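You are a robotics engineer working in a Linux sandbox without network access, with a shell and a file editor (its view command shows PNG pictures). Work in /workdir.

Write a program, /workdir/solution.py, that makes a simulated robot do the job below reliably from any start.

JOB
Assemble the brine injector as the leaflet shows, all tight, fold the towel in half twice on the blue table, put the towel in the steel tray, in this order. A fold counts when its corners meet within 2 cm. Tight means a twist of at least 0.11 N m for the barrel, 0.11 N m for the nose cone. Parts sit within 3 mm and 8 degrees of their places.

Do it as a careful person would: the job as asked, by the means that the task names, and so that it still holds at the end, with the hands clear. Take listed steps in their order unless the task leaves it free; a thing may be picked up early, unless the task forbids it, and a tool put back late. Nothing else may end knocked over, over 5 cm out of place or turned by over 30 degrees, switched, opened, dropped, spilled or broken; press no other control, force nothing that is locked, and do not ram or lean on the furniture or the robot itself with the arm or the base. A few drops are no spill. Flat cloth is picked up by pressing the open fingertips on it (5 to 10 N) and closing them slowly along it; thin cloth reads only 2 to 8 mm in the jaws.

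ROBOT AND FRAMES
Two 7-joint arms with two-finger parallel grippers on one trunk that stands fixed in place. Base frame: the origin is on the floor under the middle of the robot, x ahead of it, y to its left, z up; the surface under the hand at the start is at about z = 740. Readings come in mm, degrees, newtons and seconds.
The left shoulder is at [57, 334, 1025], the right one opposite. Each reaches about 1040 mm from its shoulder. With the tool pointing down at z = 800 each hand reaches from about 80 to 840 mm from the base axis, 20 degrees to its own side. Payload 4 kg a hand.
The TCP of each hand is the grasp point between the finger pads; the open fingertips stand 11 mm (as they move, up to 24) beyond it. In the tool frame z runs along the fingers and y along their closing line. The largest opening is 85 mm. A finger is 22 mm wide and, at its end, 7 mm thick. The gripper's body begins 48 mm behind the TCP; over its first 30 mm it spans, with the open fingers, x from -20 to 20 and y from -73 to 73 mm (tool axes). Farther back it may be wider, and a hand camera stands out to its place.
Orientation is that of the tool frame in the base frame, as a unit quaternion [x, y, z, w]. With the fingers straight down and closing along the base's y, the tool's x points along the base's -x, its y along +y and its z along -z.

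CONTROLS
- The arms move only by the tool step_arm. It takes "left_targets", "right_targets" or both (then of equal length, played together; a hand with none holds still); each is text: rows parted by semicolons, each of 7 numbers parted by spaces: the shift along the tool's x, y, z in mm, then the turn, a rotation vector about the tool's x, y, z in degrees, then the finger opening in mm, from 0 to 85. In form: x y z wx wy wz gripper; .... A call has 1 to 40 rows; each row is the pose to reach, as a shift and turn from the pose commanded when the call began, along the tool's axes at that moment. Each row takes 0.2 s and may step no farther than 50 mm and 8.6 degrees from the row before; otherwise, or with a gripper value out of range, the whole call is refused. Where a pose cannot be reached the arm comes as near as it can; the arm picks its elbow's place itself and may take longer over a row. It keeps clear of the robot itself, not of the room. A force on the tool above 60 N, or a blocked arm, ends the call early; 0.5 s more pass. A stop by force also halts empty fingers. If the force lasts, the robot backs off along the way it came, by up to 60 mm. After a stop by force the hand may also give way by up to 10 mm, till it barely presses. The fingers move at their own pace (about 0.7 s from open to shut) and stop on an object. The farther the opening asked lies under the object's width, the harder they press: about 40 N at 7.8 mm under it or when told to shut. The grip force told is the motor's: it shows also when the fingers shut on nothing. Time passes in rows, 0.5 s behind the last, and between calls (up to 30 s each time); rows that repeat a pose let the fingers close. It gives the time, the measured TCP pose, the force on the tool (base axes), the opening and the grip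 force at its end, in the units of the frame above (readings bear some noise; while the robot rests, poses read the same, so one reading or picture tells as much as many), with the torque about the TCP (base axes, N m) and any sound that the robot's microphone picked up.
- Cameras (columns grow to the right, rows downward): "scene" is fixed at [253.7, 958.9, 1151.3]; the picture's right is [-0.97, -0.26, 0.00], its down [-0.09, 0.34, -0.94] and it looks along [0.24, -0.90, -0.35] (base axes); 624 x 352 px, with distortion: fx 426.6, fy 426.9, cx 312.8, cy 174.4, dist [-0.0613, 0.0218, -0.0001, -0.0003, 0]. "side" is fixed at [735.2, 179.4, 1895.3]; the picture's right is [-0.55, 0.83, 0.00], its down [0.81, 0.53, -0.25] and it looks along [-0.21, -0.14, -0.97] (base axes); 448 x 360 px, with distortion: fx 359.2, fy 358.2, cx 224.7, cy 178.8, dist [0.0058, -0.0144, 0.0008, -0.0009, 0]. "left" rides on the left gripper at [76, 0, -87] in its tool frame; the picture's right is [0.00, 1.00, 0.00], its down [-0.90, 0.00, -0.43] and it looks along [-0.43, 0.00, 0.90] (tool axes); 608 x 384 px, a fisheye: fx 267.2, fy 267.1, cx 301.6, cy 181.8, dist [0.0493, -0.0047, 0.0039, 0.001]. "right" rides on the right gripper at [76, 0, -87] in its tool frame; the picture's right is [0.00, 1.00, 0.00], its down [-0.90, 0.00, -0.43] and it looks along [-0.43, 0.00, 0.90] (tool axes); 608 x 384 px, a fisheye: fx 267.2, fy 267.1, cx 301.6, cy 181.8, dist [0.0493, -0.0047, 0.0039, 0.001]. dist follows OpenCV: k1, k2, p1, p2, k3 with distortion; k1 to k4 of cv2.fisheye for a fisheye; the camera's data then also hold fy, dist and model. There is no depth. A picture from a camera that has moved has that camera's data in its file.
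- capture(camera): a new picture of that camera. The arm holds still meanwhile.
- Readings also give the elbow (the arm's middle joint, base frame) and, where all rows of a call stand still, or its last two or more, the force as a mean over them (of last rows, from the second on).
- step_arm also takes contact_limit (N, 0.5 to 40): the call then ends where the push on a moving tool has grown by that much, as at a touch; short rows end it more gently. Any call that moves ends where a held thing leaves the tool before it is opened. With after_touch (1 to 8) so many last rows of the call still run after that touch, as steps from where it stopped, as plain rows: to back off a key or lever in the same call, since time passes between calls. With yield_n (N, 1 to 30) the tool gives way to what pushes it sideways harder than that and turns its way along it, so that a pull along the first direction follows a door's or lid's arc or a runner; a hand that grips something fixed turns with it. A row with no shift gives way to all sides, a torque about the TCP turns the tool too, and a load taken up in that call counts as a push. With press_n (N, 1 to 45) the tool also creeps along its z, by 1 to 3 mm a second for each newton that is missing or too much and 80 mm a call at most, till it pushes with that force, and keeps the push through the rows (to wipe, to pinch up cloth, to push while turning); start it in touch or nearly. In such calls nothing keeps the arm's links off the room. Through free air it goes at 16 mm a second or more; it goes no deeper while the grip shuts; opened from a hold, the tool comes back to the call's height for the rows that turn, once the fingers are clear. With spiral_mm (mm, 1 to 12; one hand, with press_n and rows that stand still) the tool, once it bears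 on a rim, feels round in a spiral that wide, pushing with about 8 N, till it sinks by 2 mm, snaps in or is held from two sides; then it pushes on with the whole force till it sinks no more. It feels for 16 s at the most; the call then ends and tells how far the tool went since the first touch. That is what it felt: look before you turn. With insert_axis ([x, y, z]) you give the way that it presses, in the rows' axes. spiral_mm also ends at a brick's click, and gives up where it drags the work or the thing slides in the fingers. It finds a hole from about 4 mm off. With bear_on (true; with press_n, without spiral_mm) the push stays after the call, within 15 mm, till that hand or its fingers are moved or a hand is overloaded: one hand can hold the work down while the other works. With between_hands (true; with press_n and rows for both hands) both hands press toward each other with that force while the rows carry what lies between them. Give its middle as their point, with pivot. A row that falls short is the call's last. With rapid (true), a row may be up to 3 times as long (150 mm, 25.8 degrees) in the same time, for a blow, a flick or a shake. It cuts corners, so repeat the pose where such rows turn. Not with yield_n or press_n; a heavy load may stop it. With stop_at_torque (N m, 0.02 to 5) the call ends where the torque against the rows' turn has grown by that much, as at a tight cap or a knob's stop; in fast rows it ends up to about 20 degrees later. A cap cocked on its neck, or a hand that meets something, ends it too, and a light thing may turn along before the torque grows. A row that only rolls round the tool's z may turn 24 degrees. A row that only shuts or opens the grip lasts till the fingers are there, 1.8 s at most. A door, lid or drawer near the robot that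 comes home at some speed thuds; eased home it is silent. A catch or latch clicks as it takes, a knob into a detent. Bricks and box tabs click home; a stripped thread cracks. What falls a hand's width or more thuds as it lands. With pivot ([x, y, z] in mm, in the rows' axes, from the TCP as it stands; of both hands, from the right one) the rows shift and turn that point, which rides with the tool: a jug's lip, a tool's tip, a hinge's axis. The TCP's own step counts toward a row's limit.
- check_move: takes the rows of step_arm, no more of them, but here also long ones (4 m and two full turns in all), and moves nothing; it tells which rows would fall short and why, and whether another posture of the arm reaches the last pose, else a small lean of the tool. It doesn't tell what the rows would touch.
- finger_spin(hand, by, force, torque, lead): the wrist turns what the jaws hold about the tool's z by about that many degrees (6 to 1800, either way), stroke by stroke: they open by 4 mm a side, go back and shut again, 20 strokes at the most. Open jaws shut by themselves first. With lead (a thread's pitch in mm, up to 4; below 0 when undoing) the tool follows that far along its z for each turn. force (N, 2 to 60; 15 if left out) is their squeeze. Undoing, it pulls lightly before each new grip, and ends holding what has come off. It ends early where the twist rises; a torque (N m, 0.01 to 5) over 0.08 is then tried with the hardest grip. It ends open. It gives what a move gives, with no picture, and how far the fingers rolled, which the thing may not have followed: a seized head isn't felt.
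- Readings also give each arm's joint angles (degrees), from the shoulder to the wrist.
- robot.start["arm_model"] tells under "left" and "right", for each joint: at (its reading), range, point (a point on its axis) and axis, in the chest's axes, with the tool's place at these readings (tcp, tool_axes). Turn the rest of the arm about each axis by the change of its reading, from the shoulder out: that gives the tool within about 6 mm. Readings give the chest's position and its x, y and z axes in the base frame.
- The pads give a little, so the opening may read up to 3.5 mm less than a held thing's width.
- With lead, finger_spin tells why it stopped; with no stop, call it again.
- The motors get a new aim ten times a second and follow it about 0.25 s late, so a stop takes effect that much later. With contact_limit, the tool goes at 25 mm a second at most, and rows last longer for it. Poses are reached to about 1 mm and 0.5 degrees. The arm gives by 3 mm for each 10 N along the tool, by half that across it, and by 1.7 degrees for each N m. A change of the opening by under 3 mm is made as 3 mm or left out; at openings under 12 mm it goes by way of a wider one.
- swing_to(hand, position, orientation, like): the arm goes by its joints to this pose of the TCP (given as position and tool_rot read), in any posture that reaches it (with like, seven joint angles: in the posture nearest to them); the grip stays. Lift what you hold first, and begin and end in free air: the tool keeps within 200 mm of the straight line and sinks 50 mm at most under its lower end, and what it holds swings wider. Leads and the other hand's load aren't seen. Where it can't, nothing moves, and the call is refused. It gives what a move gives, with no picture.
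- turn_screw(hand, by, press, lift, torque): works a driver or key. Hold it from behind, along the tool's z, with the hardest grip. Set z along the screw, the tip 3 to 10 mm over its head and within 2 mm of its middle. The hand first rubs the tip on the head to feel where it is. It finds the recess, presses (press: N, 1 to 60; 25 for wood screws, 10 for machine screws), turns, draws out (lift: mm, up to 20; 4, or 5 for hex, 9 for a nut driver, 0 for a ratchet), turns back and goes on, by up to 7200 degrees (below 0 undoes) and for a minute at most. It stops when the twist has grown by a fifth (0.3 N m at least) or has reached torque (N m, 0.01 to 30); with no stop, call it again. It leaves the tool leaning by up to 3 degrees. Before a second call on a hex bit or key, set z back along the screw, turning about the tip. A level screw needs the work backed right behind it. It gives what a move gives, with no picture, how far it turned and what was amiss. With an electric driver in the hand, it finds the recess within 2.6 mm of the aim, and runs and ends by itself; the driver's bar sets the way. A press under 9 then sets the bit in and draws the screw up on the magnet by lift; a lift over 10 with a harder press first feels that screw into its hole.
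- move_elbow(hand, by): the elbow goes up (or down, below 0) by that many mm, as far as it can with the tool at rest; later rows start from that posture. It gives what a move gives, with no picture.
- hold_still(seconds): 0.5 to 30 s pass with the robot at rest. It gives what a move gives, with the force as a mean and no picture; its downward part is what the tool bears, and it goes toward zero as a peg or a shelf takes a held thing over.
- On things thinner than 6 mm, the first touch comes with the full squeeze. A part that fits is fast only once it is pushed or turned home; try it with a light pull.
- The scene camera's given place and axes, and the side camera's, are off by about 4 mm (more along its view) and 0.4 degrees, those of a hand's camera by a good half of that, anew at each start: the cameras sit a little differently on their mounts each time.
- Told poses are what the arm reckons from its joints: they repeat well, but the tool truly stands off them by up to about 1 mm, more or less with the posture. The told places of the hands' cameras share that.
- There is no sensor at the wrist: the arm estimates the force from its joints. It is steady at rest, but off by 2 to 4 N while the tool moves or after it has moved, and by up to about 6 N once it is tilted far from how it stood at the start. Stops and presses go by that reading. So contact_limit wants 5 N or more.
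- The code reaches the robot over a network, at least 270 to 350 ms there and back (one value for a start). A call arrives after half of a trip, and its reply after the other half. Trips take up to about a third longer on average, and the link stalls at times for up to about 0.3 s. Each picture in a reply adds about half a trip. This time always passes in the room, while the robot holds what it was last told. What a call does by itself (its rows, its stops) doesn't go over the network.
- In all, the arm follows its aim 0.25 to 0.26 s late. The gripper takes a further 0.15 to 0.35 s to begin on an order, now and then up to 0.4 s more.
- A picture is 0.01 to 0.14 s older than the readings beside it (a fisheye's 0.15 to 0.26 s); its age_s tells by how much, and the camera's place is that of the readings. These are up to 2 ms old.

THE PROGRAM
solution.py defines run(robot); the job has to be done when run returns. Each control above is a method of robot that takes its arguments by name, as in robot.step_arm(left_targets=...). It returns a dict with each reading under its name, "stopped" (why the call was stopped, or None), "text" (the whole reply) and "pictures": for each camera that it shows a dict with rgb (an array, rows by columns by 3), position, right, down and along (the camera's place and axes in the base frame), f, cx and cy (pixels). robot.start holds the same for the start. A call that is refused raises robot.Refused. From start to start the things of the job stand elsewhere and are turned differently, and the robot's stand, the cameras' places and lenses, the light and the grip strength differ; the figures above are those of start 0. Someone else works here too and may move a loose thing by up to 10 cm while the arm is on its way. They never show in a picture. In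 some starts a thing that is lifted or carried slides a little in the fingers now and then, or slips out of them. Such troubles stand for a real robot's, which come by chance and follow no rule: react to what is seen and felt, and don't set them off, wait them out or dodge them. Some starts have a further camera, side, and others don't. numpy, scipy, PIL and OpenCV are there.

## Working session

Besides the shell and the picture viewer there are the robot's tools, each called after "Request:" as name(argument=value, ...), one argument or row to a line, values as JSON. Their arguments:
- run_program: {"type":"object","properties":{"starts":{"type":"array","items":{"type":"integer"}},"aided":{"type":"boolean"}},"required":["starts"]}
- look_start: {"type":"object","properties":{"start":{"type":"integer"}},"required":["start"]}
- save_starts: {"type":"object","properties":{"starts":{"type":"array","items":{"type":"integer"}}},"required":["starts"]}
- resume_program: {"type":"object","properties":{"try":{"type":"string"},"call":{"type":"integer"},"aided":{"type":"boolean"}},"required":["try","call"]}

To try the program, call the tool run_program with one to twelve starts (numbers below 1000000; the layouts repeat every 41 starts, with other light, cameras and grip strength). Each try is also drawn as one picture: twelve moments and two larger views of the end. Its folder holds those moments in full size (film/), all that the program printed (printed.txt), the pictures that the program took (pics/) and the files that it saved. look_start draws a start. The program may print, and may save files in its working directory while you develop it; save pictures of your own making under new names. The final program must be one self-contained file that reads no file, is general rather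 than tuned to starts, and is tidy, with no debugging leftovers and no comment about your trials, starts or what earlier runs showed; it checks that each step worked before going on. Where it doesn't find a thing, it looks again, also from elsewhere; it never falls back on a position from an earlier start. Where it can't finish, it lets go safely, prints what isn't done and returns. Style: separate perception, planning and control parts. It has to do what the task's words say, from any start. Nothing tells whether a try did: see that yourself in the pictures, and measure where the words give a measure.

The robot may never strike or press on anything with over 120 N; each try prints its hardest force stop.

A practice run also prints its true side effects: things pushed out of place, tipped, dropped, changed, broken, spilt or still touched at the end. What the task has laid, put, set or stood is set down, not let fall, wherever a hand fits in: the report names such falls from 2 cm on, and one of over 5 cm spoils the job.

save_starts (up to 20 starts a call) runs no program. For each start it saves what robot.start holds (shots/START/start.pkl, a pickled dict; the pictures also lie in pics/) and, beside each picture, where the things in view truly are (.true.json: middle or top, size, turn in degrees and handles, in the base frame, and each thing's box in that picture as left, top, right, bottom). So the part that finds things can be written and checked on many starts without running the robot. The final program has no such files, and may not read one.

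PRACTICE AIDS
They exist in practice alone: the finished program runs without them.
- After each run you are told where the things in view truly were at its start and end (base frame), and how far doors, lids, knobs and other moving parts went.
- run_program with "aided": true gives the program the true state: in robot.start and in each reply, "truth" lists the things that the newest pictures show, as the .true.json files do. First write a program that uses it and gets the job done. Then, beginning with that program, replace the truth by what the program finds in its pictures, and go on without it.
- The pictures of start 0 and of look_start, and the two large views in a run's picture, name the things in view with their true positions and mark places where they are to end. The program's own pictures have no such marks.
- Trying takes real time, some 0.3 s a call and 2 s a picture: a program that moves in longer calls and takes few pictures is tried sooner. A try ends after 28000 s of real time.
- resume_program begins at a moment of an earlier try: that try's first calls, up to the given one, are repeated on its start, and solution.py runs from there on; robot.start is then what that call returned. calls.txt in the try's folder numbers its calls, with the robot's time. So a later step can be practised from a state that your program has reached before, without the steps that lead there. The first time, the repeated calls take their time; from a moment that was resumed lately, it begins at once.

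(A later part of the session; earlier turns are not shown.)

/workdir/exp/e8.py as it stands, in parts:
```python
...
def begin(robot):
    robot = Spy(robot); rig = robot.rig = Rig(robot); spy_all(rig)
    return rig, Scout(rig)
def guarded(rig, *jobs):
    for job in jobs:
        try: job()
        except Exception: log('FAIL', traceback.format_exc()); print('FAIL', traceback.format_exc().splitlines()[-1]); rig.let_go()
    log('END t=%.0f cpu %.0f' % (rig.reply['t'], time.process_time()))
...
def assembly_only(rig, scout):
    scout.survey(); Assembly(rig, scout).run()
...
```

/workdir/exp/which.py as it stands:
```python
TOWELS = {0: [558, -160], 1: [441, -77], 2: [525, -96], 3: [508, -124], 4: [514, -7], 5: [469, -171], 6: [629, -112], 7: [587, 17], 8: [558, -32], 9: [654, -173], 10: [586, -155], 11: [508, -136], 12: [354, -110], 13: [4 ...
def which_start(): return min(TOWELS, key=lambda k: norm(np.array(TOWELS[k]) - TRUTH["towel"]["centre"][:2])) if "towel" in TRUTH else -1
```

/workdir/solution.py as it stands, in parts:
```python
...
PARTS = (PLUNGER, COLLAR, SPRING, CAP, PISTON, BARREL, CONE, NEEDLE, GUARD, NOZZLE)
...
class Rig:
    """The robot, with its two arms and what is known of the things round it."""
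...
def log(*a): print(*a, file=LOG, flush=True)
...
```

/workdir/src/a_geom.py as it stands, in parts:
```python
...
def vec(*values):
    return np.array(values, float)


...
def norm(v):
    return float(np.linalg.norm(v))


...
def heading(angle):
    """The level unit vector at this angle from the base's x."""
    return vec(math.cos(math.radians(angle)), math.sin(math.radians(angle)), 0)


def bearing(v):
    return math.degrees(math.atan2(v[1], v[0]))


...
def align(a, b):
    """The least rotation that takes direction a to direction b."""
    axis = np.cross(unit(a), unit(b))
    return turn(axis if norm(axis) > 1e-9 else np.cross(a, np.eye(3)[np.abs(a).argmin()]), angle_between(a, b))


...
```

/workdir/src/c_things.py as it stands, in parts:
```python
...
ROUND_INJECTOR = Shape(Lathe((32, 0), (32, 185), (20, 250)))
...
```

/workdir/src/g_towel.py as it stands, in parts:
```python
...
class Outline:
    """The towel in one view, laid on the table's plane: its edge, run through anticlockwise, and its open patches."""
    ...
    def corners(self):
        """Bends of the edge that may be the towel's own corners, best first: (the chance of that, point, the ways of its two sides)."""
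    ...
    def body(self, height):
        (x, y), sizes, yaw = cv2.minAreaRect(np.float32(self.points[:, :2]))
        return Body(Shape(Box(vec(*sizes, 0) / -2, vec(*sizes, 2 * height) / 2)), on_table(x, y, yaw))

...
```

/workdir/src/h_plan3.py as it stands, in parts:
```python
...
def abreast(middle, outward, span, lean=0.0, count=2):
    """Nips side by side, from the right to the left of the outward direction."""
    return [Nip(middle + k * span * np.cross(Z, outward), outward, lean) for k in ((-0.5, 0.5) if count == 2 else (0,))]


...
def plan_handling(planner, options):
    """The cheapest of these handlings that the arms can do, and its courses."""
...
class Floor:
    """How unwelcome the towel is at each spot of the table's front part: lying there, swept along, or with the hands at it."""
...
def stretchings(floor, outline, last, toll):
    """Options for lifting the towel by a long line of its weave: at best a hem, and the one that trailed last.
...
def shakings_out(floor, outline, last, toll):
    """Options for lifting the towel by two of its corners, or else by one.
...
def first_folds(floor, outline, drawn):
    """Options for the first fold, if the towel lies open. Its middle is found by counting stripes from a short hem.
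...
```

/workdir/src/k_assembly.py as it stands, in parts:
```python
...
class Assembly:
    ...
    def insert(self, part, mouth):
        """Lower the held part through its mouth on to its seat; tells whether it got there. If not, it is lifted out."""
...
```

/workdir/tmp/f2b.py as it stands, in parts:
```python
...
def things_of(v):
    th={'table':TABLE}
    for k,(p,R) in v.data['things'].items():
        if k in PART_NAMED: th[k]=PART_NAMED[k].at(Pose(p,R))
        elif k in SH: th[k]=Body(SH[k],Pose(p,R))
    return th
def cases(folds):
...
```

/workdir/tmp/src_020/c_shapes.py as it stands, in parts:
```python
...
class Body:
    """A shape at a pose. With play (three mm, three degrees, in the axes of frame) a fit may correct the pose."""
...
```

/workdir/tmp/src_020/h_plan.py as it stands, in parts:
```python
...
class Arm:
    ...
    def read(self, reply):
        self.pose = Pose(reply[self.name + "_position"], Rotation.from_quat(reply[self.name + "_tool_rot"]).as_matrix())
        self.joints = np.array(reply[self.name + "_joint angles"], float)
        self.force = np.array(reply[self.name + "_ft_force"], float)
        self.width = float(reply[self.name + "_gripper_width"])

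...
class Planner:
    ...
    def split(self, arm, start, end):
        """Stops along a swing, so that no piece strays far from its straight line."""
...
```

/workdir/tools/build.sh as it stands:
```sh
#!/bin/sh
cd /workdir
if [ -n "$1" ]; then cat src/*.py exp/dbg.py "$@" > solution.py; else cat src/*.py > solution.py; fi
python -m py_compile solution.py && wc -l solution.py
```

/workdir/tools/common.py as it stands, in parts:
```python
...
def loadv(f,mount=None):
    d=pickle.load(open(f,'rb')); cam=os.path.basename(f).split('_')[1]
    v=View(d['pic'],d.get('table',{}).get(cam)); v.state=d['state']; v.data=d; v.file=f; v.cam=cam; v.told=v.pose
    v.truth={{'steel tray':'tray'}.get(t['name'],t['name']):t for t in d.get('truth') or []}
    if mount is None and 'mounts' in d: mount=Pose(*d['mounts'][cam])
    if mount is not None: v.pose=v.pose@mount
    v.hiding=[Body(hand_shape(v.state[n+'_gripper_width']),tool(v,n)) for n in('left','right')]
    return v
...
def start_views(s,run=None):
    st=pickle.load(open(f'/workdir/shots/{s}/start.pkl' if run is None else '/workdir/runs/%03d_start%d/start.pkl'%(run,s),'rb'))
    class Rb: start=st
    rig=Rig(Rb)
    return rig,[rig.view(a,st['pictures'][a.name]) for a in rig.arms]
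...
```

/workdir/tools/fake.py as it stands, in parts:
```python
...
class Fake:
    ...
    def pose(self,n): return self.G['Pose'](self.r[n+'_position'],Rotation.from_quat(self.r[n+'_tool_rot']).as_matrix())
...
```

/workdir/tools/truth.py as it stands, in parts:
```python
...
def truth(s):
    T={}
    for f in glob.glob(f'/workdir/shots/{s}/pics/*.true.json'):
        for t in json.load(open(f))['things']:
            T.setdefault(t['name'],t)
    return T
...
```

```bash
cd /workdir && grep -H "^WALL" runs/020_start*/log.txt | sed 's/runs.020_start//; s/.log.txt:WALL//' | tr '\n' ' '; cat > tmp/st3.py <<'E'
import sys; sys.path.insert(0,'/workdir/tmp'); sys.path.insert(0,'/workdir/tools')
from f2b import *
from multiprocessing import Pool
print(align(Z,-Z)@Z, align(X,-X)@X, align(Z,Z).round(6).tolist(), align(vec(1,1,0),vec(-1,-1,0))@vec(1,1,0))
def one(case):
    name,f,way,stow=case
    if not stow or not name.startswith('020'): return
    v=loadv(f); th=things_of(v); c=np.array(v.truth['towel']['centre'],float); o=Outline(v,th,c)
    run,s=name.split(':'); rig,_=start_views(int(s),int(run)); rig.things.update({k:b for k,b in th.items()})
    rig.things['towel']=o.body(45); rig.things['barred']=Body(ROUND_INJECTOR,th['stand'].pose)
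    for a in rig.arms: a.read(v.state)
    floor=Floor(rig.things); last=abreast(th['tray'].pose.p+60*heading(way),heading(way),0,0,1)
    opts=first_folds(floor,o,heading(way))+stretchings(floor,o,last,0)+shakings_out(floor,o,last,0)
    op,cs=plan_handling(rig.planner,opts)
    own=np.array(v.truth['towel']['own_corners'],float).mean(0)
    return name,len(opts),cs and ([(k.arm.name,k.stance,k.poses[1].p.round().tolist()) for k in cs],round(op.cost),'end',op.end.round().tolist(),'way',round(bearing(op.way)),'nip to corners %.0f'%norm((op.nips[0].point-own)[:2]),'edge %.0f'%np.linalg.norm((o.points-op.nips[0].point)[:,:2],axis=1).min(),[round(float(t),2) for t,_,_ in o.corners()[:4]])
with Pool(2) as p:
    for r in filter(None,p.map(one,list(cases(2)))): print(r)
E
python tmp/st3.py
```

```text
124 2947 125 2865 127 2484 127 7855 128 2076 128 5323 131 2259 131 4022 132 2404 133 2268 133 3987 135 2255 135 6982 136 3849 141 1781 141 7829 155 2137 155 4778 156 2631 156 3872 [ 0.  0. -1.] [-1.  0.  0.] [[1.0, 0.0, 0.0], [0.0, 1.0, 0.0], [0.0, 0.0, 1.0]] [-1. -1.  0.]
('020:128', 1296, ([('right', (-1, 0), [571.0, -452.0, 774.0])], 62, 'end', [349.0, -286.0, 740.0], 'way', -90, 'nip to corners 41', 'edge 37', [0.6, 0.19, 0.17, 0.1]))
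('020:131', 1296, ([('right', (-1, 0), [455.0, -445.0, 774.0])], 59, 'end', [459.0, -253.0, 740.0], 'way', -90, 'nip to corners 143', 'edge 36', [0.5, 0.15, 0.13, 0.11]))
('020:133', 1296, ([('right', (-1, 0), [686.0, -496.0, 774.0])], 57, 'end', [509.0, -340.0, 740.0], 'way', -90, 'nip to corners 142', 'edge 32', [0.29, 0.18, 0.15, 0.12]))
('020:135', 1296, ([('right', (-1, 0), [564.0, -532.0, 774.0])], 57, 'end', [517.0, -314.0, 740.0], 'way', -60, 'nip to corners 135', 'edge 37', [0.15, 0.15, 0.12, 0.11]))
('020:155', 1296, ([('right', (1, 14), [619.0, -361.0, 776.0]), ('left', (-1, 26), [501.0, -382.0, 777.0])], 63, 'end', [637.0, 37.0, 740.0], 'way', 30, 'nip to corners 101', 'edge 31', [0.56, 0.15, 0.14, 0.13]))
('020:156', 1296, ([('right', (-1, 0), [419.0, -405.0, 774.0])], 61, 'end', [399.0, -236.0, 740.0], 'way', -90, 'nip to corners 144', 'edge 37', [0.19, 0.18, 0.14, 0.13]))
```

```bash
cd /workdir && cp -r src tmp/src_021 && cat > exp/e21.py <<'E'
class TimeUp(BaseException): pass
def cap_time(rig, limit):
    old, t0 = Rig.call, time.time()
    def call(self, *a, **k):
        if time.time() - t0 > limit: raise TimeUp()
        return old(self, *a, **k)
    Rig.call = call
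def run(robot):
    T0 = time.time()
    rig, scout = begin(robot); log('START', which_start(), time.time())
    def job():
        assembly_only(rig, scout); print('assembled at %.0f' % rig.reply['t'])
    try:
        cap_time(rig, 45 * 60); guarded(rig, job)
    except TimeUp:
        log('TIMEUP'); print('time up at %.0f' % rig.reply['t'])
    log('WALL %.0f' % (time.time() - T0))
E
tools/build.sh exp/e8.py exp/which.py exp/e21.py && python - <<'E'
import ast,builtins,re
src=open('/workdir/solution.py').read(); t=ast.parse(src)
defined={n.id for n in ast.walk(t) if isinstance(n,ast.Name) and isinstance(n.ctx,ast.Store)}|{n.name for n in ast.walk(t) if isinstance(n,(ast.FunctionDef,ast.ClassDef))}|{a.arg for a in ast.walk(t) if isinstance(a,ast.arg)}|{(a.asname or a.name).split('.')[0] for n in ast.walk(t) if isinstance(n,(ast.Import,ast.ImportFrom)) for a in n.names}|{n.name for n in ast.walk(t) if isinstance(n,ast.ExceptHandler)}
print({n.id for n in ast.walk(t) if isinstance(n,ast.Name)}-defined-set(dir(builtins)))
print(re.findall(r'.*\.deadline.*',src))
E
cd tmp && python -c "
exec(open('/workdir/solution.py').read()); print([(p.name,p.leeway,p.depth) for p in PARTS])"
```

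```text
3410 solution.py
set()
[]
[('plunger', 4.5, 71.0), ('dose collar', 9, 77), ('return spring', 9, 84), ('winged cap', 4.5, 61.0), ('piston', 4.5, 12.0), ('barrel', 4.5, 61.0), ('nose cone', 4.5, 12.0), ('needle', 4.5, 9.0), ('needle guard', 12, 48.0), ('wide nozzle', 4.5, 8.0)]
```

Request:
run_program(
  starts=[167,171,175,179,183,185,186,188,189,191,194,198],
  aided=true,
)

```text
start 167: the program ran to its end; ended at 986 s after 338 calls; force stops 0; side effects: none; picture: runs/021_start167/film.png
truly, at the start (base frame, mm): plunger middle [582.0, 318.0, 809.0], turned -86.0 degrees; dose collar middle [340.0, 151.0, 747.0], turned 162.0 degrees; return spring middle [378.0, 161.0, 754.0], turned -100.0 degrees; winged cap middle [465.0, 117.0, 747.0], turned -72.0 degrees; piston middle [607.0, 457.0, 749.0], turned -11.0 degrees; barrel middle [303.0, 209.0, 756.0], turned -98.0 degrees; nose cone middle [435.0, 257.0, 766.0], turned -52.0 degrees; needle middle [519.0, 280.0, 781.0], turned -86.0 degrees; needle guard middle [620.0, 361.0, 747.0], turned 97.0 degrees; wide nozzle middle [399.0, 91.0, 747.0], turned 59.0 degrees; towel middle [508.0, -124.0, 759.0], its own corners [[493.0, -53.0, 746.0], [603.0, -136.0, 750.0], [522.0, -156.0, 797.0], [399.0, -39.0, 743.0]], 29% lying open; blue table top [630.0, -75.0, 740.0], turned -90.0 degrees; tray top [511.0, -355.0, 744.0], turned -76.0 degrees; drying board middle [457.0, 309.0, 755.0], turned -86.0 degrees; steel tray middle [511.0, -355.0, 752.0], turned -76.0 degrees
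truly, at the end (base frame, mm): plunger middle [580.0, 170.0, 811.0], turned -90.0 degrees; dose collar middle [580.0, 170.0, 775.0], turned -103.0 degrees; return spring middle [580.0, 170.0, 796.0], turned -58.0 degrees; winged cap middle [580.0, 170.0, 817.0], turned -90.0 degrees; piston middle [580.0, 170.0, 868.0], turned -127.0 degrees; barrel middle [580.0, 170.0, 856.0], turned -81.0 degrees; nose cone middle [580.0, 170.0, 900.0], turned -80.0 degrees; needle middle [580.0, 170.0, 938.0], turned 154.0 degrees; needle guard middle [580.0, 170.0, 950.0], turned 177.0 degrees; wide nozzle middle [530.0, 170.0, 773.0], turned -165.0 degrees; towel middle [508.0, -124.0, 759.0], its own corners [[493.0, -53.0, 746.0], [603.0, -136.0, 750.0], [522.0, -156.0, 797.0], [399.0, -39.0, 743.0]], 29% lying open; blue table top [630.0, -75.0, 740.0], turned -90.0 degrees; tray top [511.0, -355.0, 744.0], turned -76.0 degrees; drying board middle [457.0, 309.0, 755.0], turned -86.0 degrees; leaflet middle [853.0, -36.0, 873.0], turned -87.0 degrees; steel tray middle [511.0, -355.0, 752.0], turned -76.0 degrees
At the barrel: the thread of the barrel does not take
assembled at 985

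start 171: the program ran to its end; ended at 986 s after 398 calls; force stops 0; side effects: none; picture: runs/021_start171/film.png
truly, at the start (base frame, mm): plunger middle [762.0, 447.0, 809.0], turned -80.0 degrees; dose collar middle [620.0, 544.0, 747.0], turned -168.0 degrees; return spring middle [539.0, 464.0, 764.0], turned -61.0 degrees; winged cap middle [544.0, 224.0, 747.0], turned 17.0 degrees; piston middle [443.0, 242.0, 749.0], turned 37.0 degrees; barrel middle [399.0, 459.0, 756.0], turned 81.0 degrees; nose cone middle [589.0, 372.0, 766.0], turned -24.0 degrees; needle middle [704.0, 404.0, 781.0], turned -80.0 degrees; needle guard middle [521.0, 412.0, 757.0], turned 84.0 degrees; wide nozzle middle [811.0, 431.0, 747.0], turned -112.0 degrees; towel middle [587.0, 17.0, 759.0], its own corners [[602.0, 77.0, 743.0], [671.0, -45.0, 751.0], [540.0, -7.0, 806.0], [481.0, 109.0, 744.0]], 31% lying open; blue table top [730.0, 25.0, 740.0], turned -90.0 degrees; tray top [563.0, -287.0, 744.0], turned -115.0 degrees; drying board middle [639.0, 426.0, 755.0], turned -80.0 degrees; steel tray middle [563.0, -287.0, 752.0], turned -115.0 degrees
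truly, at the end (base frame, mm): plunger middle [680.0, 269.0, 811.0], turned 90.0 degrees; dose collar middle [680.0, 269.0, 775.0], turned -157.0 degrees; return spring middle [680.0, 270.0, 796.0], turned 125.0 degrees; winged cap middle [680.0, 269.0, 817.0], turned 90.0 degrees; piston middle [680.0, 269.0, 868.0], turned 111.0 degrees; barrel middle [680.0, 269.0, 856.0], turned -171.0 degrees; nose cone middle [680.0, 269.0, 900.0], turned -18.0 degrees; needle middle [680.0, 269.0, 938.0], turned -83.0 degrees; needle guard middle [680.0, 269.0, 950.0], turned -148.0 degrees; wide nozzle middle [629.0, 270.0, 773.0], turned -160.0 degrees; towel middle [587.0, 17.0, 759.0], its own corners [[602.0, 77.0, 743.0], [671.0, -45.0, 751.0], [540.0, -7.0, 806.0], [481.0, 109.0, 744.0]], 31% lying open; blue table top [730.0, 25.0, 740.0], turned -90.0 degrees; tray top [563.0, -287.0, 744.0], turned -115.0 degrees; drying board middle [639.0, 427.0, 755.0], turned -80.0 degrees; leaflet middle [878.0, 49.0, 873.0], turned -101.0 degrees; steel tray middle [563.0, -287.0, 752.0], turned -115.0 degrees
At the needle guard: the left hand lost what it held
assembled at 985

start 175: the program ran to its end; ended at 862 s after 323 calls; force stops 0; side effects: none; picture: runs/021_start175/film.png
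truly, at the start (base frame, mm): plunger middle [665.0, 270.0, 809.0], turned -90.0 degrees; dose collar middle [708.0, 343.0, 747.0], turned -51.0 degrees; return spring middle [447.0, 165.0, 754.0], turned -161.0 degrees; winged cap middle [496.0, 14.0, 747.0], turned 177.0 degrees; piston middle [584.0, 344.0, 754.0], turned -34.0 degrees; barrel middle [741.0, 238.0, 756.0], turned -168.0 degrees; nose cone middle [537.0, 132.0, 761.0], turned -111.0 degrees; needle middle [600.0, 237.0, 781.0], turned -90.0 degrees; needle guard middle [501.0, 277.0, 757.0], turned 117.0 degrees; wide nozzle middle [375.0, 346.0, 747.0], turned 169.0 degrees; towel middle [508.0, -136.0, 759.0], its own corners [[536.0, -92.0, 743.0], [585.0, -193.0, 754.0], [491.0, -153.0, 790.0], [437.0, -18.0, 746.0]], 26% lying open; blue table top [680.0, -125.0, 740.0], turned -90.0 degrees; tray top [559.0, -457.0, 744.0], turned -74.0 degrees; drying board middle [540.0, 270.0, 755.0], turned -90.0 degrees; steel tray middle [559.0, -457.0, 752.0], turned -74.0 degrees
truly, at the end (base frame, mm): plunger middle [630.0, 119.0, 811.0], turned -90.0 degrees; dose collar middle [631.0, 119.0, 775.0], turned -15.0 degrees; return spring middle [630.0, 120.0, 796.0], turned -12.0 degrees; winged cap middle [630.0, 119.0, 817.0], turned -90.0 degrees; piston middle [630.0, 119.0, 868.0], turned -131.0 degrees; barrel middle [630.0, 119.0, 856.0], turned 178.0 degrees; nose cone middle [630.0, 119.0, 900.0], turned -96.0 degrees; needle middle [630.0, 119.0, 938.0], turned -128.0 degrees; needle guard middle [630.0, 119.0, 950.0], turned 165.0 degrees; wide nozzle middle [577.0, 120.0, 772.0], turned 166.0 degrees; towel middle [508.0, -136.0, 759.0], its own corners [[536.0, -92.0, 743.0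], [585.0, -193.0, 754.0], [491.0, -153.0, 790.0], [437.0, -18.0, 746.0]], 26% lying open; blue table top [680.0, -125.0, 740.0], turned -90.0 degrees; tray top [559.0, -457.0, 744.0], turned -74.0 degrees; drying board middle [540.0, 270.0, 755.0], turned -90.0 degrees; leaflet middle [873.0, -140.0, 873.0], turned -86.0 degrees; steel tray middle [559.0, -457.0, 752.0], turned -74.0 degrees
assembled at 861

start 179: the program ran to its end; ended at 1113 s after 434 calls; force stops 0; side effects: none; picture: runs/021_start179/film.png
truly, at the start (base frame, mm): plunger middle [615.0, 270.0, 809.0], turned -90.0 degrees; dose collar middle [459.0, 377.0, 747.0], turned 76.0 degrees; return spring middle [371.0, 286.0, 764.0], turned -101.0 degrees; winged cap middle [409.0, 26.0, 747.0], turned 175.0 degrees; piston middle [421.0, 153.0, 749.0], turned -56.0 degrees; barrel middle [343.0, 113.0, 756.0], turned 12.0 degrees; nose cone middle [489.0, 441.0, 756.0], turned -77.0 degrees; needle middle [550.0, 237.0, 781.0], turned -90.0 degrees; needle guard middle [633.0, 328.0, 757.0], turned 74.0 degrees; wide nozzle middle [513.0, 119.0, 759.0], turned -178.0 degrees; towel middle [514.0, -150.0, 760.0], its own corners [[490.0, -96.0, 741.0], [621.0, -128.0, 776.0], [500.0, -187.0, 796.0], [406.0, -107.0, 742.0]], 28% lying open; blue table top [630.0, -125.0, 740.0], turned -90.0 degrees; tray top [474.0, -518.0, 744.0], turned -109.0 degrees; drying board middle [490.0, 270.0, 755.0], turned -90.0 degrees
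truly, at the end (base frame, mm): plunger middle [580.0, 120.0, 811.0], turned -90.0 degrees; dose collar middle [580.0, 120.0, 775.0], turned -111.0 degrees; return spring middle [581.0, 119.0, 796.0], turned 177.0 degrees; winged cap middle [580.0, 119.0, 817.0], turned -90.0 degrees; piston middle [580.0, 120.0, 868.0], turned -144.0 degrees; barrel middle [580.0, 119.0, 856.0], turned -46.0 degrees; nose cone middle [580.0, 119.0, 900.0], turned 40.0 degrees; needle middle [580.0, 119.0, 938.0], turned 157.0 degrees; needle guard middle [580.0, 119.0, 950.0], turned -146.0 degrees; wide nozzle middle [527.0, 120.0, 772.0], turned -127.0 degrees; towel middle [514.0, -150.0, 760.0], its own corners [[490.0, -96.0, 741.0], [621.0, -128.0, 776.0], [500.0, -187.0, 796.0], [406.0, -107.0, 742.0]], 28% lying open; blue table top [630.0, -125.0, 740.0], turned -90.0 degrees; tray top [474.0, -518.0, 744.0], turned -109.0 degrees; drying board middle [490.0, 271.0, 755.0], turned -90.0 degrees; leaflet middle [845.0, -95.0, 873.0], turned -85.0 degrees
At the wide nozzle: the left hand lost what it held
At the barrel: the left hand lost what it held
At the barrel: the thread of the barrel does not take
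assembled at 1112

start 183: the program ran to its end; ended at 1008 s after 352 calls; force stops 0; side effects: none; picture: runs/021_start183/film.png
truly, at the start (base frame, mm): plunger middle [649.0, 428.0, 809.0], turned -96.0 degrees; dose collar middle [409.0, 447.0, 757.0], turned -174.0 degrees; return spring middle [542.0, 574.0, 754.0], turned 37.0 degrees; winged cap middle [410.0, 142.0, 747.0], turned 58.0 degrees; piston middle [464.0, 335.0, 749.0], turned -51.0 degrees; barrel middle [531.0, 243.0, 756.0], turned -81.0 degrees; nose cone middle [518.0, 330.0, 756.0], turned 180.0 degrees; needle middle [581.0, 402.0, 781.0], turned -96.0 degrees; needle guard middle [368.0, 425.0, 757.0], turned -133.0 degrees; wide nozzle middle [385.0, 542.0, 747.0], turned -127.0 degrees; towel middle [556.0, 18.0, 760.0], its own corners [[577.0, 79.0, 746.0], [647.0, -11.0, 751.0], [537.0, -7.0, 787.0], [482.0, 125.0, 745.0]], 26% lying open; blue table top [680.0, 25.0, 740.0], turned -90.0 degrees; tray top [564.0, -243.0, 744.0], turned -87.0 degrees; drying board middle [525.0, 442.0, 755.0], turned -96.0 degrees; steel tray middle [564.0, -243.0, 752.0], turned -87.0 degrees
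truly, at the end (base frame, mm): plunger middle [630.0, 270.0, 811.0], turned -90.0 degrees; dose collar middle [631.0, 270.0, 775.0], turned -113.0 degrees; return spring middle [630.0, 269.0, 796.0], turned 120.0 degrees; winged cap middle [630.0, 270.0, 817.0], turned -90.0 degrees; piston middle [630.0, 270.0, 868.0], turned -55.0 degrees; barrel middle [630.0, 270.0, 856.0], turned -94.0 degrees; nose cone middle [630.0, 270.0, 900.0], turned -104.0 degrees; needle middle [630.0, 270.0, 938.0], turned 18.0 degrees; needle guard middle [630.0, 270.0, 950.0], turned -139.0 degrees; wide nozzle middle [578.0, 270.0, 772.0], turned 138.0 degrees; towel middle [556.0, 18.0, 760.0], its own corners [[577.0, 79.0, 746.0], [647.0, -11.0, 751.0], [537.0, -7.0, 787.0], [482.0, 125.0, 745.0]], 26% lying open; blue table top [680.0, 25.0, 740.0], turned -90.0 degrees; tray top [564.0, -243.0, 744.0], turned -87.0 degrees; drying board middle [526.0, 442.0, 755.0], turned -96.0 degrees; leaflet middle [876.0, 143.0, 873.0], turned -85.0 degrees; steel tray middle [564.0, -243.0, 752.0], turned -87.0 degrees
At the barrel: the thread of the barrel does not take
assembled at 1007

start 185: the program ran to its end; ended at 1050 s after 368 calls; force stops 0; side effects: none; picture: runs/021_start185/film.png
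truly, at the start (base frame, mm): plunger middle [665.0, 420.0, 809.0], turned -90.0 degrees; dose collar middle [478.0, 242.0, 747.0], turned 170.0 degrees; return spring middle [444.0, 419.0, 764.0], turned -132.0 degrees; winged cap middle [388.0, 523.0, 747.0], turned -8.0 degrees; piston middle [486.0, 111.0, 749.0], turned -48.0 degrees; barrel middle [682.0, 577.0, 757.0], turned -118.0 degrees; nose cone middle [580.0, 590.0, 756.0], turned 41.0 degrees; needle middle [600.0, 387.0, 781.0], turned -90.0 degrees; needle guard middle [488.0, 312.0, 747.0], turned 51.0 degrees; wide nozzle middle [731.0, 439.0, 748.0], turned -158.0 degrees; towel middle [587.0, 26.0, 761.0], its own corners [[605.0, 80.0, 747.0], [673.0, -21.0, 751.0], [568.0, -17.0, 806.0], [503.0, 107.0, 743.0]], 26% lying open; blue table top [680.0, 25.0, 740.0], turned -90.0 degrees; tray top [589.0, -338.0, 744.0], turned -75.0 degrees; drying board middle [540.0, 420.0, 755.0], turned -90.0 degrees
truly, at the end (base frame, mm): plunger middle [630.0, 270.0, 811.0], turned 90.0 degrees; dose collar middle [630.0, 271.0, 775.0], turned -149.0 degrees; return spring middle [631.0, 270.0, 796.0], turned -57.0 degrees; winged cap middle [630.0, 271.0, 817.0], turned -90.0 degrees; piston middle [630.0, 270.0, 868.0], turned -33.0 degrees; barrel middle [630.0, 271.0, 856.0], turned 115.0 degrees; nose cone middle [630.0, 271.0, 900.0], turned -136.0 degrees; needle middle [630.0, 271.0, 938.0], turned -128.0 degrees; needle guard middle [630.0, 271.0, 950.0], turned 167.0 degrees; wide nozzle middle [578.0, 271.0, 772.0], turned -70.0 degrees; towel middle [587.0, 26.0, 761.0], its own corners [[605.0, 80.0, 747.0], [673.0, -21.0, 751.0], [568.0, -17.0, 806.0], [503.0, 107.0, 743.0]], 26%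 lying open; blue table top [680.0, 25.0, 740.0], turned -90.0 degrees; tray top [589.0, -338.0, 744.0], turned -75.0 degrees; drying board middle [540.0, 421.0, 755.0], turned -90.0 degrees; leaflet middle [893.0, -8.0, 873.0], turned -92.0 degrees; steel tray middle [589.0, -338.0, 752.0], turned -75.0 degrees
At the barrel: the thread of the barrel does not take
assembled at 1049

start 186: the program ran to its end; ended at 471 s after 216 calls; force stops 0; side effects: none; picture: runs/021_start186/film.png
truly, at the start (base frame, mm): plunger middle [715.0, 320.0, 809.0], turned -90.0 degrees; dose collar middle [464.0, 424.0, 747.0], turned -110.0 degrees; return spring middle [395.0, 281.0, 754.0], turned -19.0 degrees; winged cap middle [789.0, 470.0, 747.0], turned -94.0 degrees; piston middle [460.0, 347.0, 759.0], turned 88.0 degrees; barrel middle [429.0, 212.0, 756.0], turned -19.0 degrees; nose cone middle [596.0, 152.0, 763.0], turned -87.0 degrees; needle middle [650.0, 287.0, 781.0], turned -90.0 degrees; needle guard middle [545.0, 412.0, 747.0], turned -53.0 degrees; wide nozzle middle [779.0, 288.0, 747.0], turned -153.0 degrees; towel middle [564.0, -115.0, 759.0], its own corners [[568.0, -46.0, 748.0], [674.0, -169.0, 741.0], [567.0, -161.0, 801.0], [441.0, -77.0, 743.0]], 29% lying open; blue table top [730.0, -75.0, 740.0], turned -90.0 degrees; tray top [676.0, -450.0, 744.0], turned -105.0 degrees; drying board middle [590.0, 320.0, 755.0], turned -90.0 degrees; leaflet middle [838.0, 31.0, 873.0], turned -91.0 degrees
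truly, at the end (base frame, mm): plunger middle [680.0, 159.0, 816.0], turned -90.0 degrees; dose collar middle [464.0, 424.0, 747.0], turned -110.0 degrees; return spring middle [395.0, 281.0, 754.0], turned -19.0 degrees; winged cap middle [789.0, 470.0, 747.0], turned -94.0 degrees; piston middle [460.0, 347.0, 759.0], turned 88.0 degrees; barrel middle [429.0, 212.0, 756.0], turned -19.0 degrees; nose cone middle [596.0, 152.0, 763.0], turned -87.0 degrees; needle middle [650.0, 287.0, 781.0], turned -90.0 degrees; needle guard middle [545.0, 412.0, 747.0], turned -53.0 degrees; wide nozzle middle [779.0, 288.0, 747.0], turned -153.0 degrees; towel middle [564.0, -115.0, 759.0], its own corners [[568.0, -46.0, 748.0], [674.0, -169.0, 741.0], [567.0, -161.0, 801.0], [441.0, -77.0, 743.0]], 29% lying open; blue table top [730.0, -75.0, 740.0], turned -90.0 degrees; tray top [676.0, -450.0, 744.0], turned -105.0 degrees; drying board middle [590.0, 320.0, 755.0], turned -90.0 degrees; leaflet middle [838.0, 31.0, 873.0], turned -91.0 degrees
At the plunger: the plunger does not go on
At the plunger: the plunger is not on its seat
At the plunger: the hand got no hold of the plunger
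At the plunger: the hand got no hold of the plunger
At the plunger: the hand got no hold of the plunger
At the plunger: the hand got no hold of the plunger
At the plunger: the hand got no hold of the plunger
At the plunger: the hand got no hold of the plunger
At the plunger: the hand got no hold of the plunger
At the plunger: the hand got no hold of the plunger
At the plunger: the hand got no hold of the plunger
At the plunger: the hand got no hold of the plunger
At the plunger: the hand got no hold of the plunger
At the plunger: the hand got no hold of the plunger
FAIL <run_path>.Failure: the plunger could not be fitted

start 188: the program ran to its end; ended at 856 s after 312 calls; force stops 0; side effects: none; picture: runs/021_start188/film.png
truly, at the start (base frame, mm): plunger middle [615.0, 420.0, 809.0], turned -90.0 degrees; dose collar middle [332.0, 328.0, 747.0], turned 100.0 degrees; return spring middle [390.0, 289.0, 754.0], turned 113.0 degrees; winged cap middle [414.0, 188.0, 747.0], turned -95.0 degrees; piston middle [724.0, 445.0, 749.0], turned 81.0 degrees; barrel middle [506.0, 542.0, 756.0], turned -159.0 degrees; nose cone middle [509.0, 138.0, 756.0], turned 146.0 degrees; needle middle [550.0, 387.0, 781.0], turned -90.0 degrees; needle guard middle [552.0, 347.0, 758.0], turned 93.0 degrees; wide nozzle middle [703.0, 385.0, 747.0], turned 68.0 degrees; towel middle [429.0, -35.0, 760.0], its own corners [[458.0, 22.0, 743.0], [524.0, -76.0, 758.0], [420.0, -74.0, 801.0], [349.0, 79.0, 743.0]], 28% lying open; blue table top [630.0, 25.0, 740.0], turned -90.0 degrees; tray top [521.0, -313.0, 744.0], turned -88.0 degrees; drying board middle [490.0, 420.0, 755.0], turned -90.0 degrees; steel tray middle [521.0, -313.0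, 752.0], turned -88.0 degrees
truly, at the end (base frame, mm): plunger middle [580.0, 270.0, 811.0], turned -90.0 degrees; dose collar middle [580.0, 270.0, 775.0], turned 30.0 degrees; return spring middle [580.0, 270.0, 796.0], turned -159.0 degrees; winged cap middle [580.0, 270.0, 817.0], turned -90.0 degrees; piston middle [580.0, 270.0, 868.0], turned 82.0 degrees; barrel middle [580.0, 270.0, 856.0], turned -134.0 degrees; nose cone middle [580.0, 270.0, 900.0], turned 10.0 degrees; needle middle [580.0, 270.0, 938.0], turned 170.0 degrees; needle guard middle [580.0, 270.0, 950.0], turned -157.0 degrees; wide nozzle middle [527.0, 271.0, 772.0], turned 128.0 degrees; towel middle [429.0, -35.0, 760.0], its own corners [[458.0, 22.0, 743.0], [524.0, -76.0, 758.0], [420.0, -74.0, 801.0], [349.0, 79.0, 743.0]], 28% lying open; blue table top [630.0, 25.0, 740.0], turned -90.0 degrees; tray top [521.0, -313.0, 744.0], turned -88.0 degrees; drying board middle [491.0, 420.0, 755.0], turned -90.0 degrees; leaflet middle [854.0, 105.0, 873.0], turned -91.0 degrees
assembled at 855

start 189: the program ran to its end; ended at 1081 s after 410 calls; force stops 0; side effects: none; picture: runs/021_start189/film.png
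truly, at the start (base frame, mm): plunger middle [615.0, 420.0, 809.0], turned -90.0 degrees; dose collar middle [524.0, 516.0, 747.0], turned 165.0 degrees; return spring middle [511.0, 473.0, 764.0], turned 159.0 degrees; winged cap middle [488.0, 162.0, 747.0], turned 124.0 degrees; piston middle [411.0, 270.0, 749.0], turned 61.0 degrees; barrel middle [608.0, 332.0, 768.0], turned -152.0 degrees; nose cone middle [484.0, 274.0, 756.0], turned -105.0 degrees; needle middle [550.0, 387.0, 781.0], turned -90.0 degrees; needle guard middle [340.0, 322.0, 747.0], turned -97.0 degrees; wide nozzle middle [467.0, 336.0, 747.0], turned 105.0 degrees; towel middle [523.0, -39.0, 759.0], its own corners [[537.0, 5.0, 741.0], [609.0, -91.0, 750.0], [436.0, -167.0, 741.0], [458.0, 40.0, 744.0]], 28% lying open; blue table top [630.0, 25.0, 740.0], turned -90.0 degrees; tray top [476.0, -304.0, 744.0], turned -106.0 degrees; drying board middle [490.0, 420.0, 755.0], turned -90.0 degrees; steel tray middle [476.0, -304.0, 752.0], turned -106.0 degrees
truly, at the end (base frame, mm): plunger middle [580.0, 254.0, 817.0], turned 90.0 degrees; dose collar middle [579.0, 265.0, 782.0], turned 104.0 degrees; return spring middle [579.0, 258.0, 802.0], turned -31.0 degrees; winged cap middle [580.0, 249.0, 834.0], turned 93.0 degrees; piston middle [580.0, 236.0, 871.0], turned 129.0 degrees; barrel middle [580.0, 236.0, 870.0], turned -83.0 degrees; nose cone middle [581.0, 221.0, 911.0], turned 96.0 degrees; needle middle [581.0, 208.0, 947.0], turned -113.0 degrees; needle guard middle [340.0, 322.0, 747.0], turned -97.0 degrees; wide nozzle middle [467.0, 336.0, 747.0], turned 105.0 degrees; towel middle [523.0, -39.0, 759.0], its own corners [[537.0, 5.0, 741.0], [609.0,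 -91.0, 750.0], [436.0, -167.0, 741.0], [458.0, 40.0, 744.0]], 28% lying open; blue table top [630.0, 25.0, 740.0], turned -90.0 degrees; tray top [476.0, -304.0, 744.0], turned -106.0 degrees; leaflet middle [851.0, 78.0, 873.0], turned -88.0 degrees; steel tray middle [476.0, -304.0, 752.0], turned -106.0 degrees; drying board middle [490.0, 420.0, 755.0], turned -90.0 degrees
At the barrel: the thread of the barrel does not take
At the needle: the needle does not go on
time up at 1080

start 191: the program ran to its end; ended at 859 s after 322 calls; force stops 0; side effects: none; picture: runs/021_start191/film.png
truly, at the start (base frame, mm): plunger middle [665.0, 320.0, 809.0], turned -90.0 degrees; dose collar middle [426.0, 112.0, 747.0], turned -173.0 degrees; return spring middle [456.0, 58.0, 754.0], turned 152.0 degrees; winged cap middle [482.0, 183.0, 747.0], turned -115.0 degrees; piston middle [556.0, 4.0, 749.0], turned 151.0 degrees; barrel middle [488.0, 277.0, 766.0], turned 125.0 degrees; nose cone middle [401.0, 474.0, 756.0], turned -177.0 degrees; needle middle [600.0, 287.0, 781.0], turned -90.0 degrees; needle guard middle [532.0, 401.0, 747.0], turned -159.0 degrees; wide nozzle middle [392.0, 154.0, 747.0], turned -44.0 degrees; towel middle [555.0, -134.0, 757.0], its own corners [[552.0, -81.0, 743.0], [676.0, -182.0, 741.0], [563.0, -170.0, 787.0], [431.0, -78.0, 744.0]], 33% lying open; blue table top [680.0, -75.0, 740.0], turned -90.0 degrees; tray top [564.0, -396.0, 744.0], turned -70.0 degrees; drying board middle [540.0, 320.0, 755.0], turned -90.0 degrees; steel tray middle [564.0, -396.0, 752.0], turned -70.0 degrees
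truly, at the end (base frame, mm): plunger middle [630.0, 170.0, 811.0], turned 90.0 degrees; dose collar middle [631.0, 170.0, 775.0], turned -124.0 degrees; return spring middle [630.0, 170.0, 796.0], turned 141.0 degrees; winged cap middle [630.0, 170.0, 817.0], turned -90.0 degrees; piston middle [630.0, 170.0, 868.0], turned -156.0 degrees; barrel middle [630.0, 170.0, 856.0], turned 172.0 degrees; nose cone middle [630.0, 170.0, 900.0], turned -126.0 degrees; needle middle [630.0, 170.0, 938.0], turned 35.0 degrees; needle guard middle [630.0, 170.0, 950.0], turned -162.0 degrees; wide nozzle middle [577.0, 170.0, 772.0], turned -160.0 degrees; towel middle [555.0, -134.0, 757.0], its own corners [[552.0, -81.0, 743.0], [676.0, -182.0, 741.0], [563.0, -170.0, 787.0], [431.0, -78.0, 744.0]], 33% lying open; blue table top [680.0, -75.0, 740.0], turned -90.0 degrees; tray top [564.0, -396.0, 744.0], turned -70.0 degrees; drying board middle [538.0, 325.0, 755.0], turned -90.0 degrees; leaflet middle [808.0, -17.0, 873.0], turned -92.0 degrees; steel tray middle [564.0, -396.0, 752.0], turned -70.0 degrees
assembled at 857

start 194: the program ran to its end; ended at 1062 s after 394 calls; force stops 0; side effects: none; picture: runs/021_start194/film.png
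truly, at the start (base frame, mm): plunger middle [615.0, 370.0, 809.0], turned -90.0 degrees; dose collar middle [418.0, 451.0, 747.0], turned -13.0 degrees; return spring middle [562.0, 412.0, 764.0], turned 83.0 degrees; winged cap middle [474.0, 104.0, 747.0], turned 180.0 degrees; piston middle [472.0, 446.0, 753.0], turned -158.0 degrees; barrel middle [467.0, 513.0, 757.0], turned -25.0 degrees; nose cone middle [493.0, 297.0, 762.0], turned 31.0 degrees; needle middle [550.0, 337.0, 781.0], turned -90.0 degrees; needle guard middle [329.0, 490.0, 747.0], turned -175.0 degrees; wide nozzle middle [331.0, 352.0, 752.0], turned 136.0 degrees; towel middle [490.0, -103.0, 759.0], its own corners [[494.0, -55.0, 741.0], [577.0, -137.0, 751.0], [489.0, -129.0, 783.0], [398.0, -13.0, 743.0]], 27% lying open; blue table top [630.0, -25.0, 740.0], turned -90.0 degrees; tray top [482.0, -420.0, 744.0], turned -63.0 degrees; drying board middle [490.0, 370.0, 755.0], turned -90.0 degrees
truly, at the end (base frame, mm): plunger middle [580.0, 220.0, 811.0], turned -90.0 degrees; dose collar middle [580.0, 220.0, 775.0], turned -14.0 degrees; return spring middle [580.0, 220.0, 796.0], turned 57.0 degrees; winged cap middle [580.0, 220.0, 817.0], turned -90.0 degrees; piston middle [580.0, 220.0, 868.0], turned 93.0 degrees; barrel middle [580.0, 220.0, 856.0], turned 154.0 degrees; nose cone middle [580.0, 220.0, 900.0], turned 120.0 degrees; needle middle [580.0, 220.0, 938.0], turned -156.0 degrees; needle guard middle [580.0, 220.0, 950.0], turned -162.0 degrees; wide nozzle middle [530.0, 220.0, 773.0], turned 177.0 degrees; towel middle [490.0, -103.0, 759.0], its own corners [[494.0, -55.0, 741.0], [577.0, -137.0, 751.0], [489.0, -129.0, 783.0], [398.0, -13.0, 743.0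]], 27% lying open; blue table top [630.0, -25.0, 740.0], turned -90.0 degrees; tray top [482.0, -420.0, 744.0], turned -63.0 degrees; drying board middle [490.0, 368.0, 755.0], turned -90.0 degrees; leaflet middle [767.0, -24.0, 873.0], turned -83.0 degrees
At the barrel: the hand got no hold of the barrel
At the barrel: the thread of the barrel does not take
At the needle guard: the needle guard does not go on
assembled at 1060

start 198: the program ran to its end; ended at 992 s after 347 calls; force stops 0; side effects: none; picture: runs/021_start198/film.png
truly, at the start (base frame, mm): plunger middle [604.0, 315.0, 809.0], turned -86.0 degrees; dose collar middle [251.0, 288.0, 747.0], turned -173.0 degrees; return spring middle [333.0, 78.0, 754.0], turned 132.0 degrees; winged cap middle [427.0, 24.0, 747.0], turned -29.0 degrees; piston middle [415.0, 116.0, 749.0], turned -34.0 degrees; barrel middle [600.0, 418.0, 756.0], turned 25.0 degrees; nose cone middle [502.0, 457.0, 756.0], turned 119.0 degrees; needle middle [541.0, 278.0, 781.0], turned -86.0 degrees; needle guard middle [435.0, 286.0, 757.0], turned 55.0 degrees; wide nozzle middle [322.0, 195.0, 747.0], turned 62.0 degrees; towel middle [471.0, -139.0, 760.0], its own corners [[490.0, -83.0, 743.0], [559.0, -172.0, 750.0], [473.0, -177.0, 794.0], [360.0, -62.0, 743.0]], 27% lying open; blue table top [580.0, -75.0, 740.0], turned -90.0 degrees; tray top [538.0, -386.0, 744.0], turned -93.0 degrees; drying board middle [479.0, 307.0, 755.0], turned -86.0 degrees; leaflet middle [783.0, 4.0, 873.0], turned -94.0 degrees; steel tray middle [538.0, -386.0, 752.0], turned -93.0 degrees
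truly, at the end (base frame, mm): plunger middle [530.0, 170.0, 811.0], turned -90.0 degrees; dose collar middle [531.0, 171.0, 775.0], turned 120.0 degrees; return spring middle [531.0, 170.0, 796.0], turned -12.0 degrees; winged cap middle [530.0, 170.0, 817.0], turned -90.0 degrees; piston middle [530.0, 170.0, 868.0], turned -46.0 degrees; barrel middle [530.0, 170.0, 856.0], turned -90.0 degrees; nose cone middle [530.0, 170.0, 900.0], turned 174.0 degrees; needle middle [530.0, 170.0, 938.0], turned -91.0 degrees; needle guard middle [530.0, 170.0, 950.0], turned -176.0 degrees; wide nozzle middle [478.0, 169.0, 773.0], turned -156.0 degrees; towel middle [471.0, -139.0, 760.0], its own corners [[490.0, -83.0, 743.0], [559.0, -172.0, 750.0], [473.0, -177.0, 794.0], [360.0, -62.0, 743.0]], 27% lying open; blue table top [580.0, -75.0, 740.0], turned -90.0 degrees; tray top [538.0, -386.0, 744.0], turned -93.0 degrees; drying board middle [479.0, 306.0, 755.0], turned -86.0 degrees; leaflet middle [783.0, 4.0, 873.0], turned -94.0 degrees; steel tray middle [538.0, -386.0, 752.0], turned -93.0 degrees
At the winged cap: the hand got no hold of the winged cap
At the barrel: the thread of the barrel does not take
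assembled at 991
```

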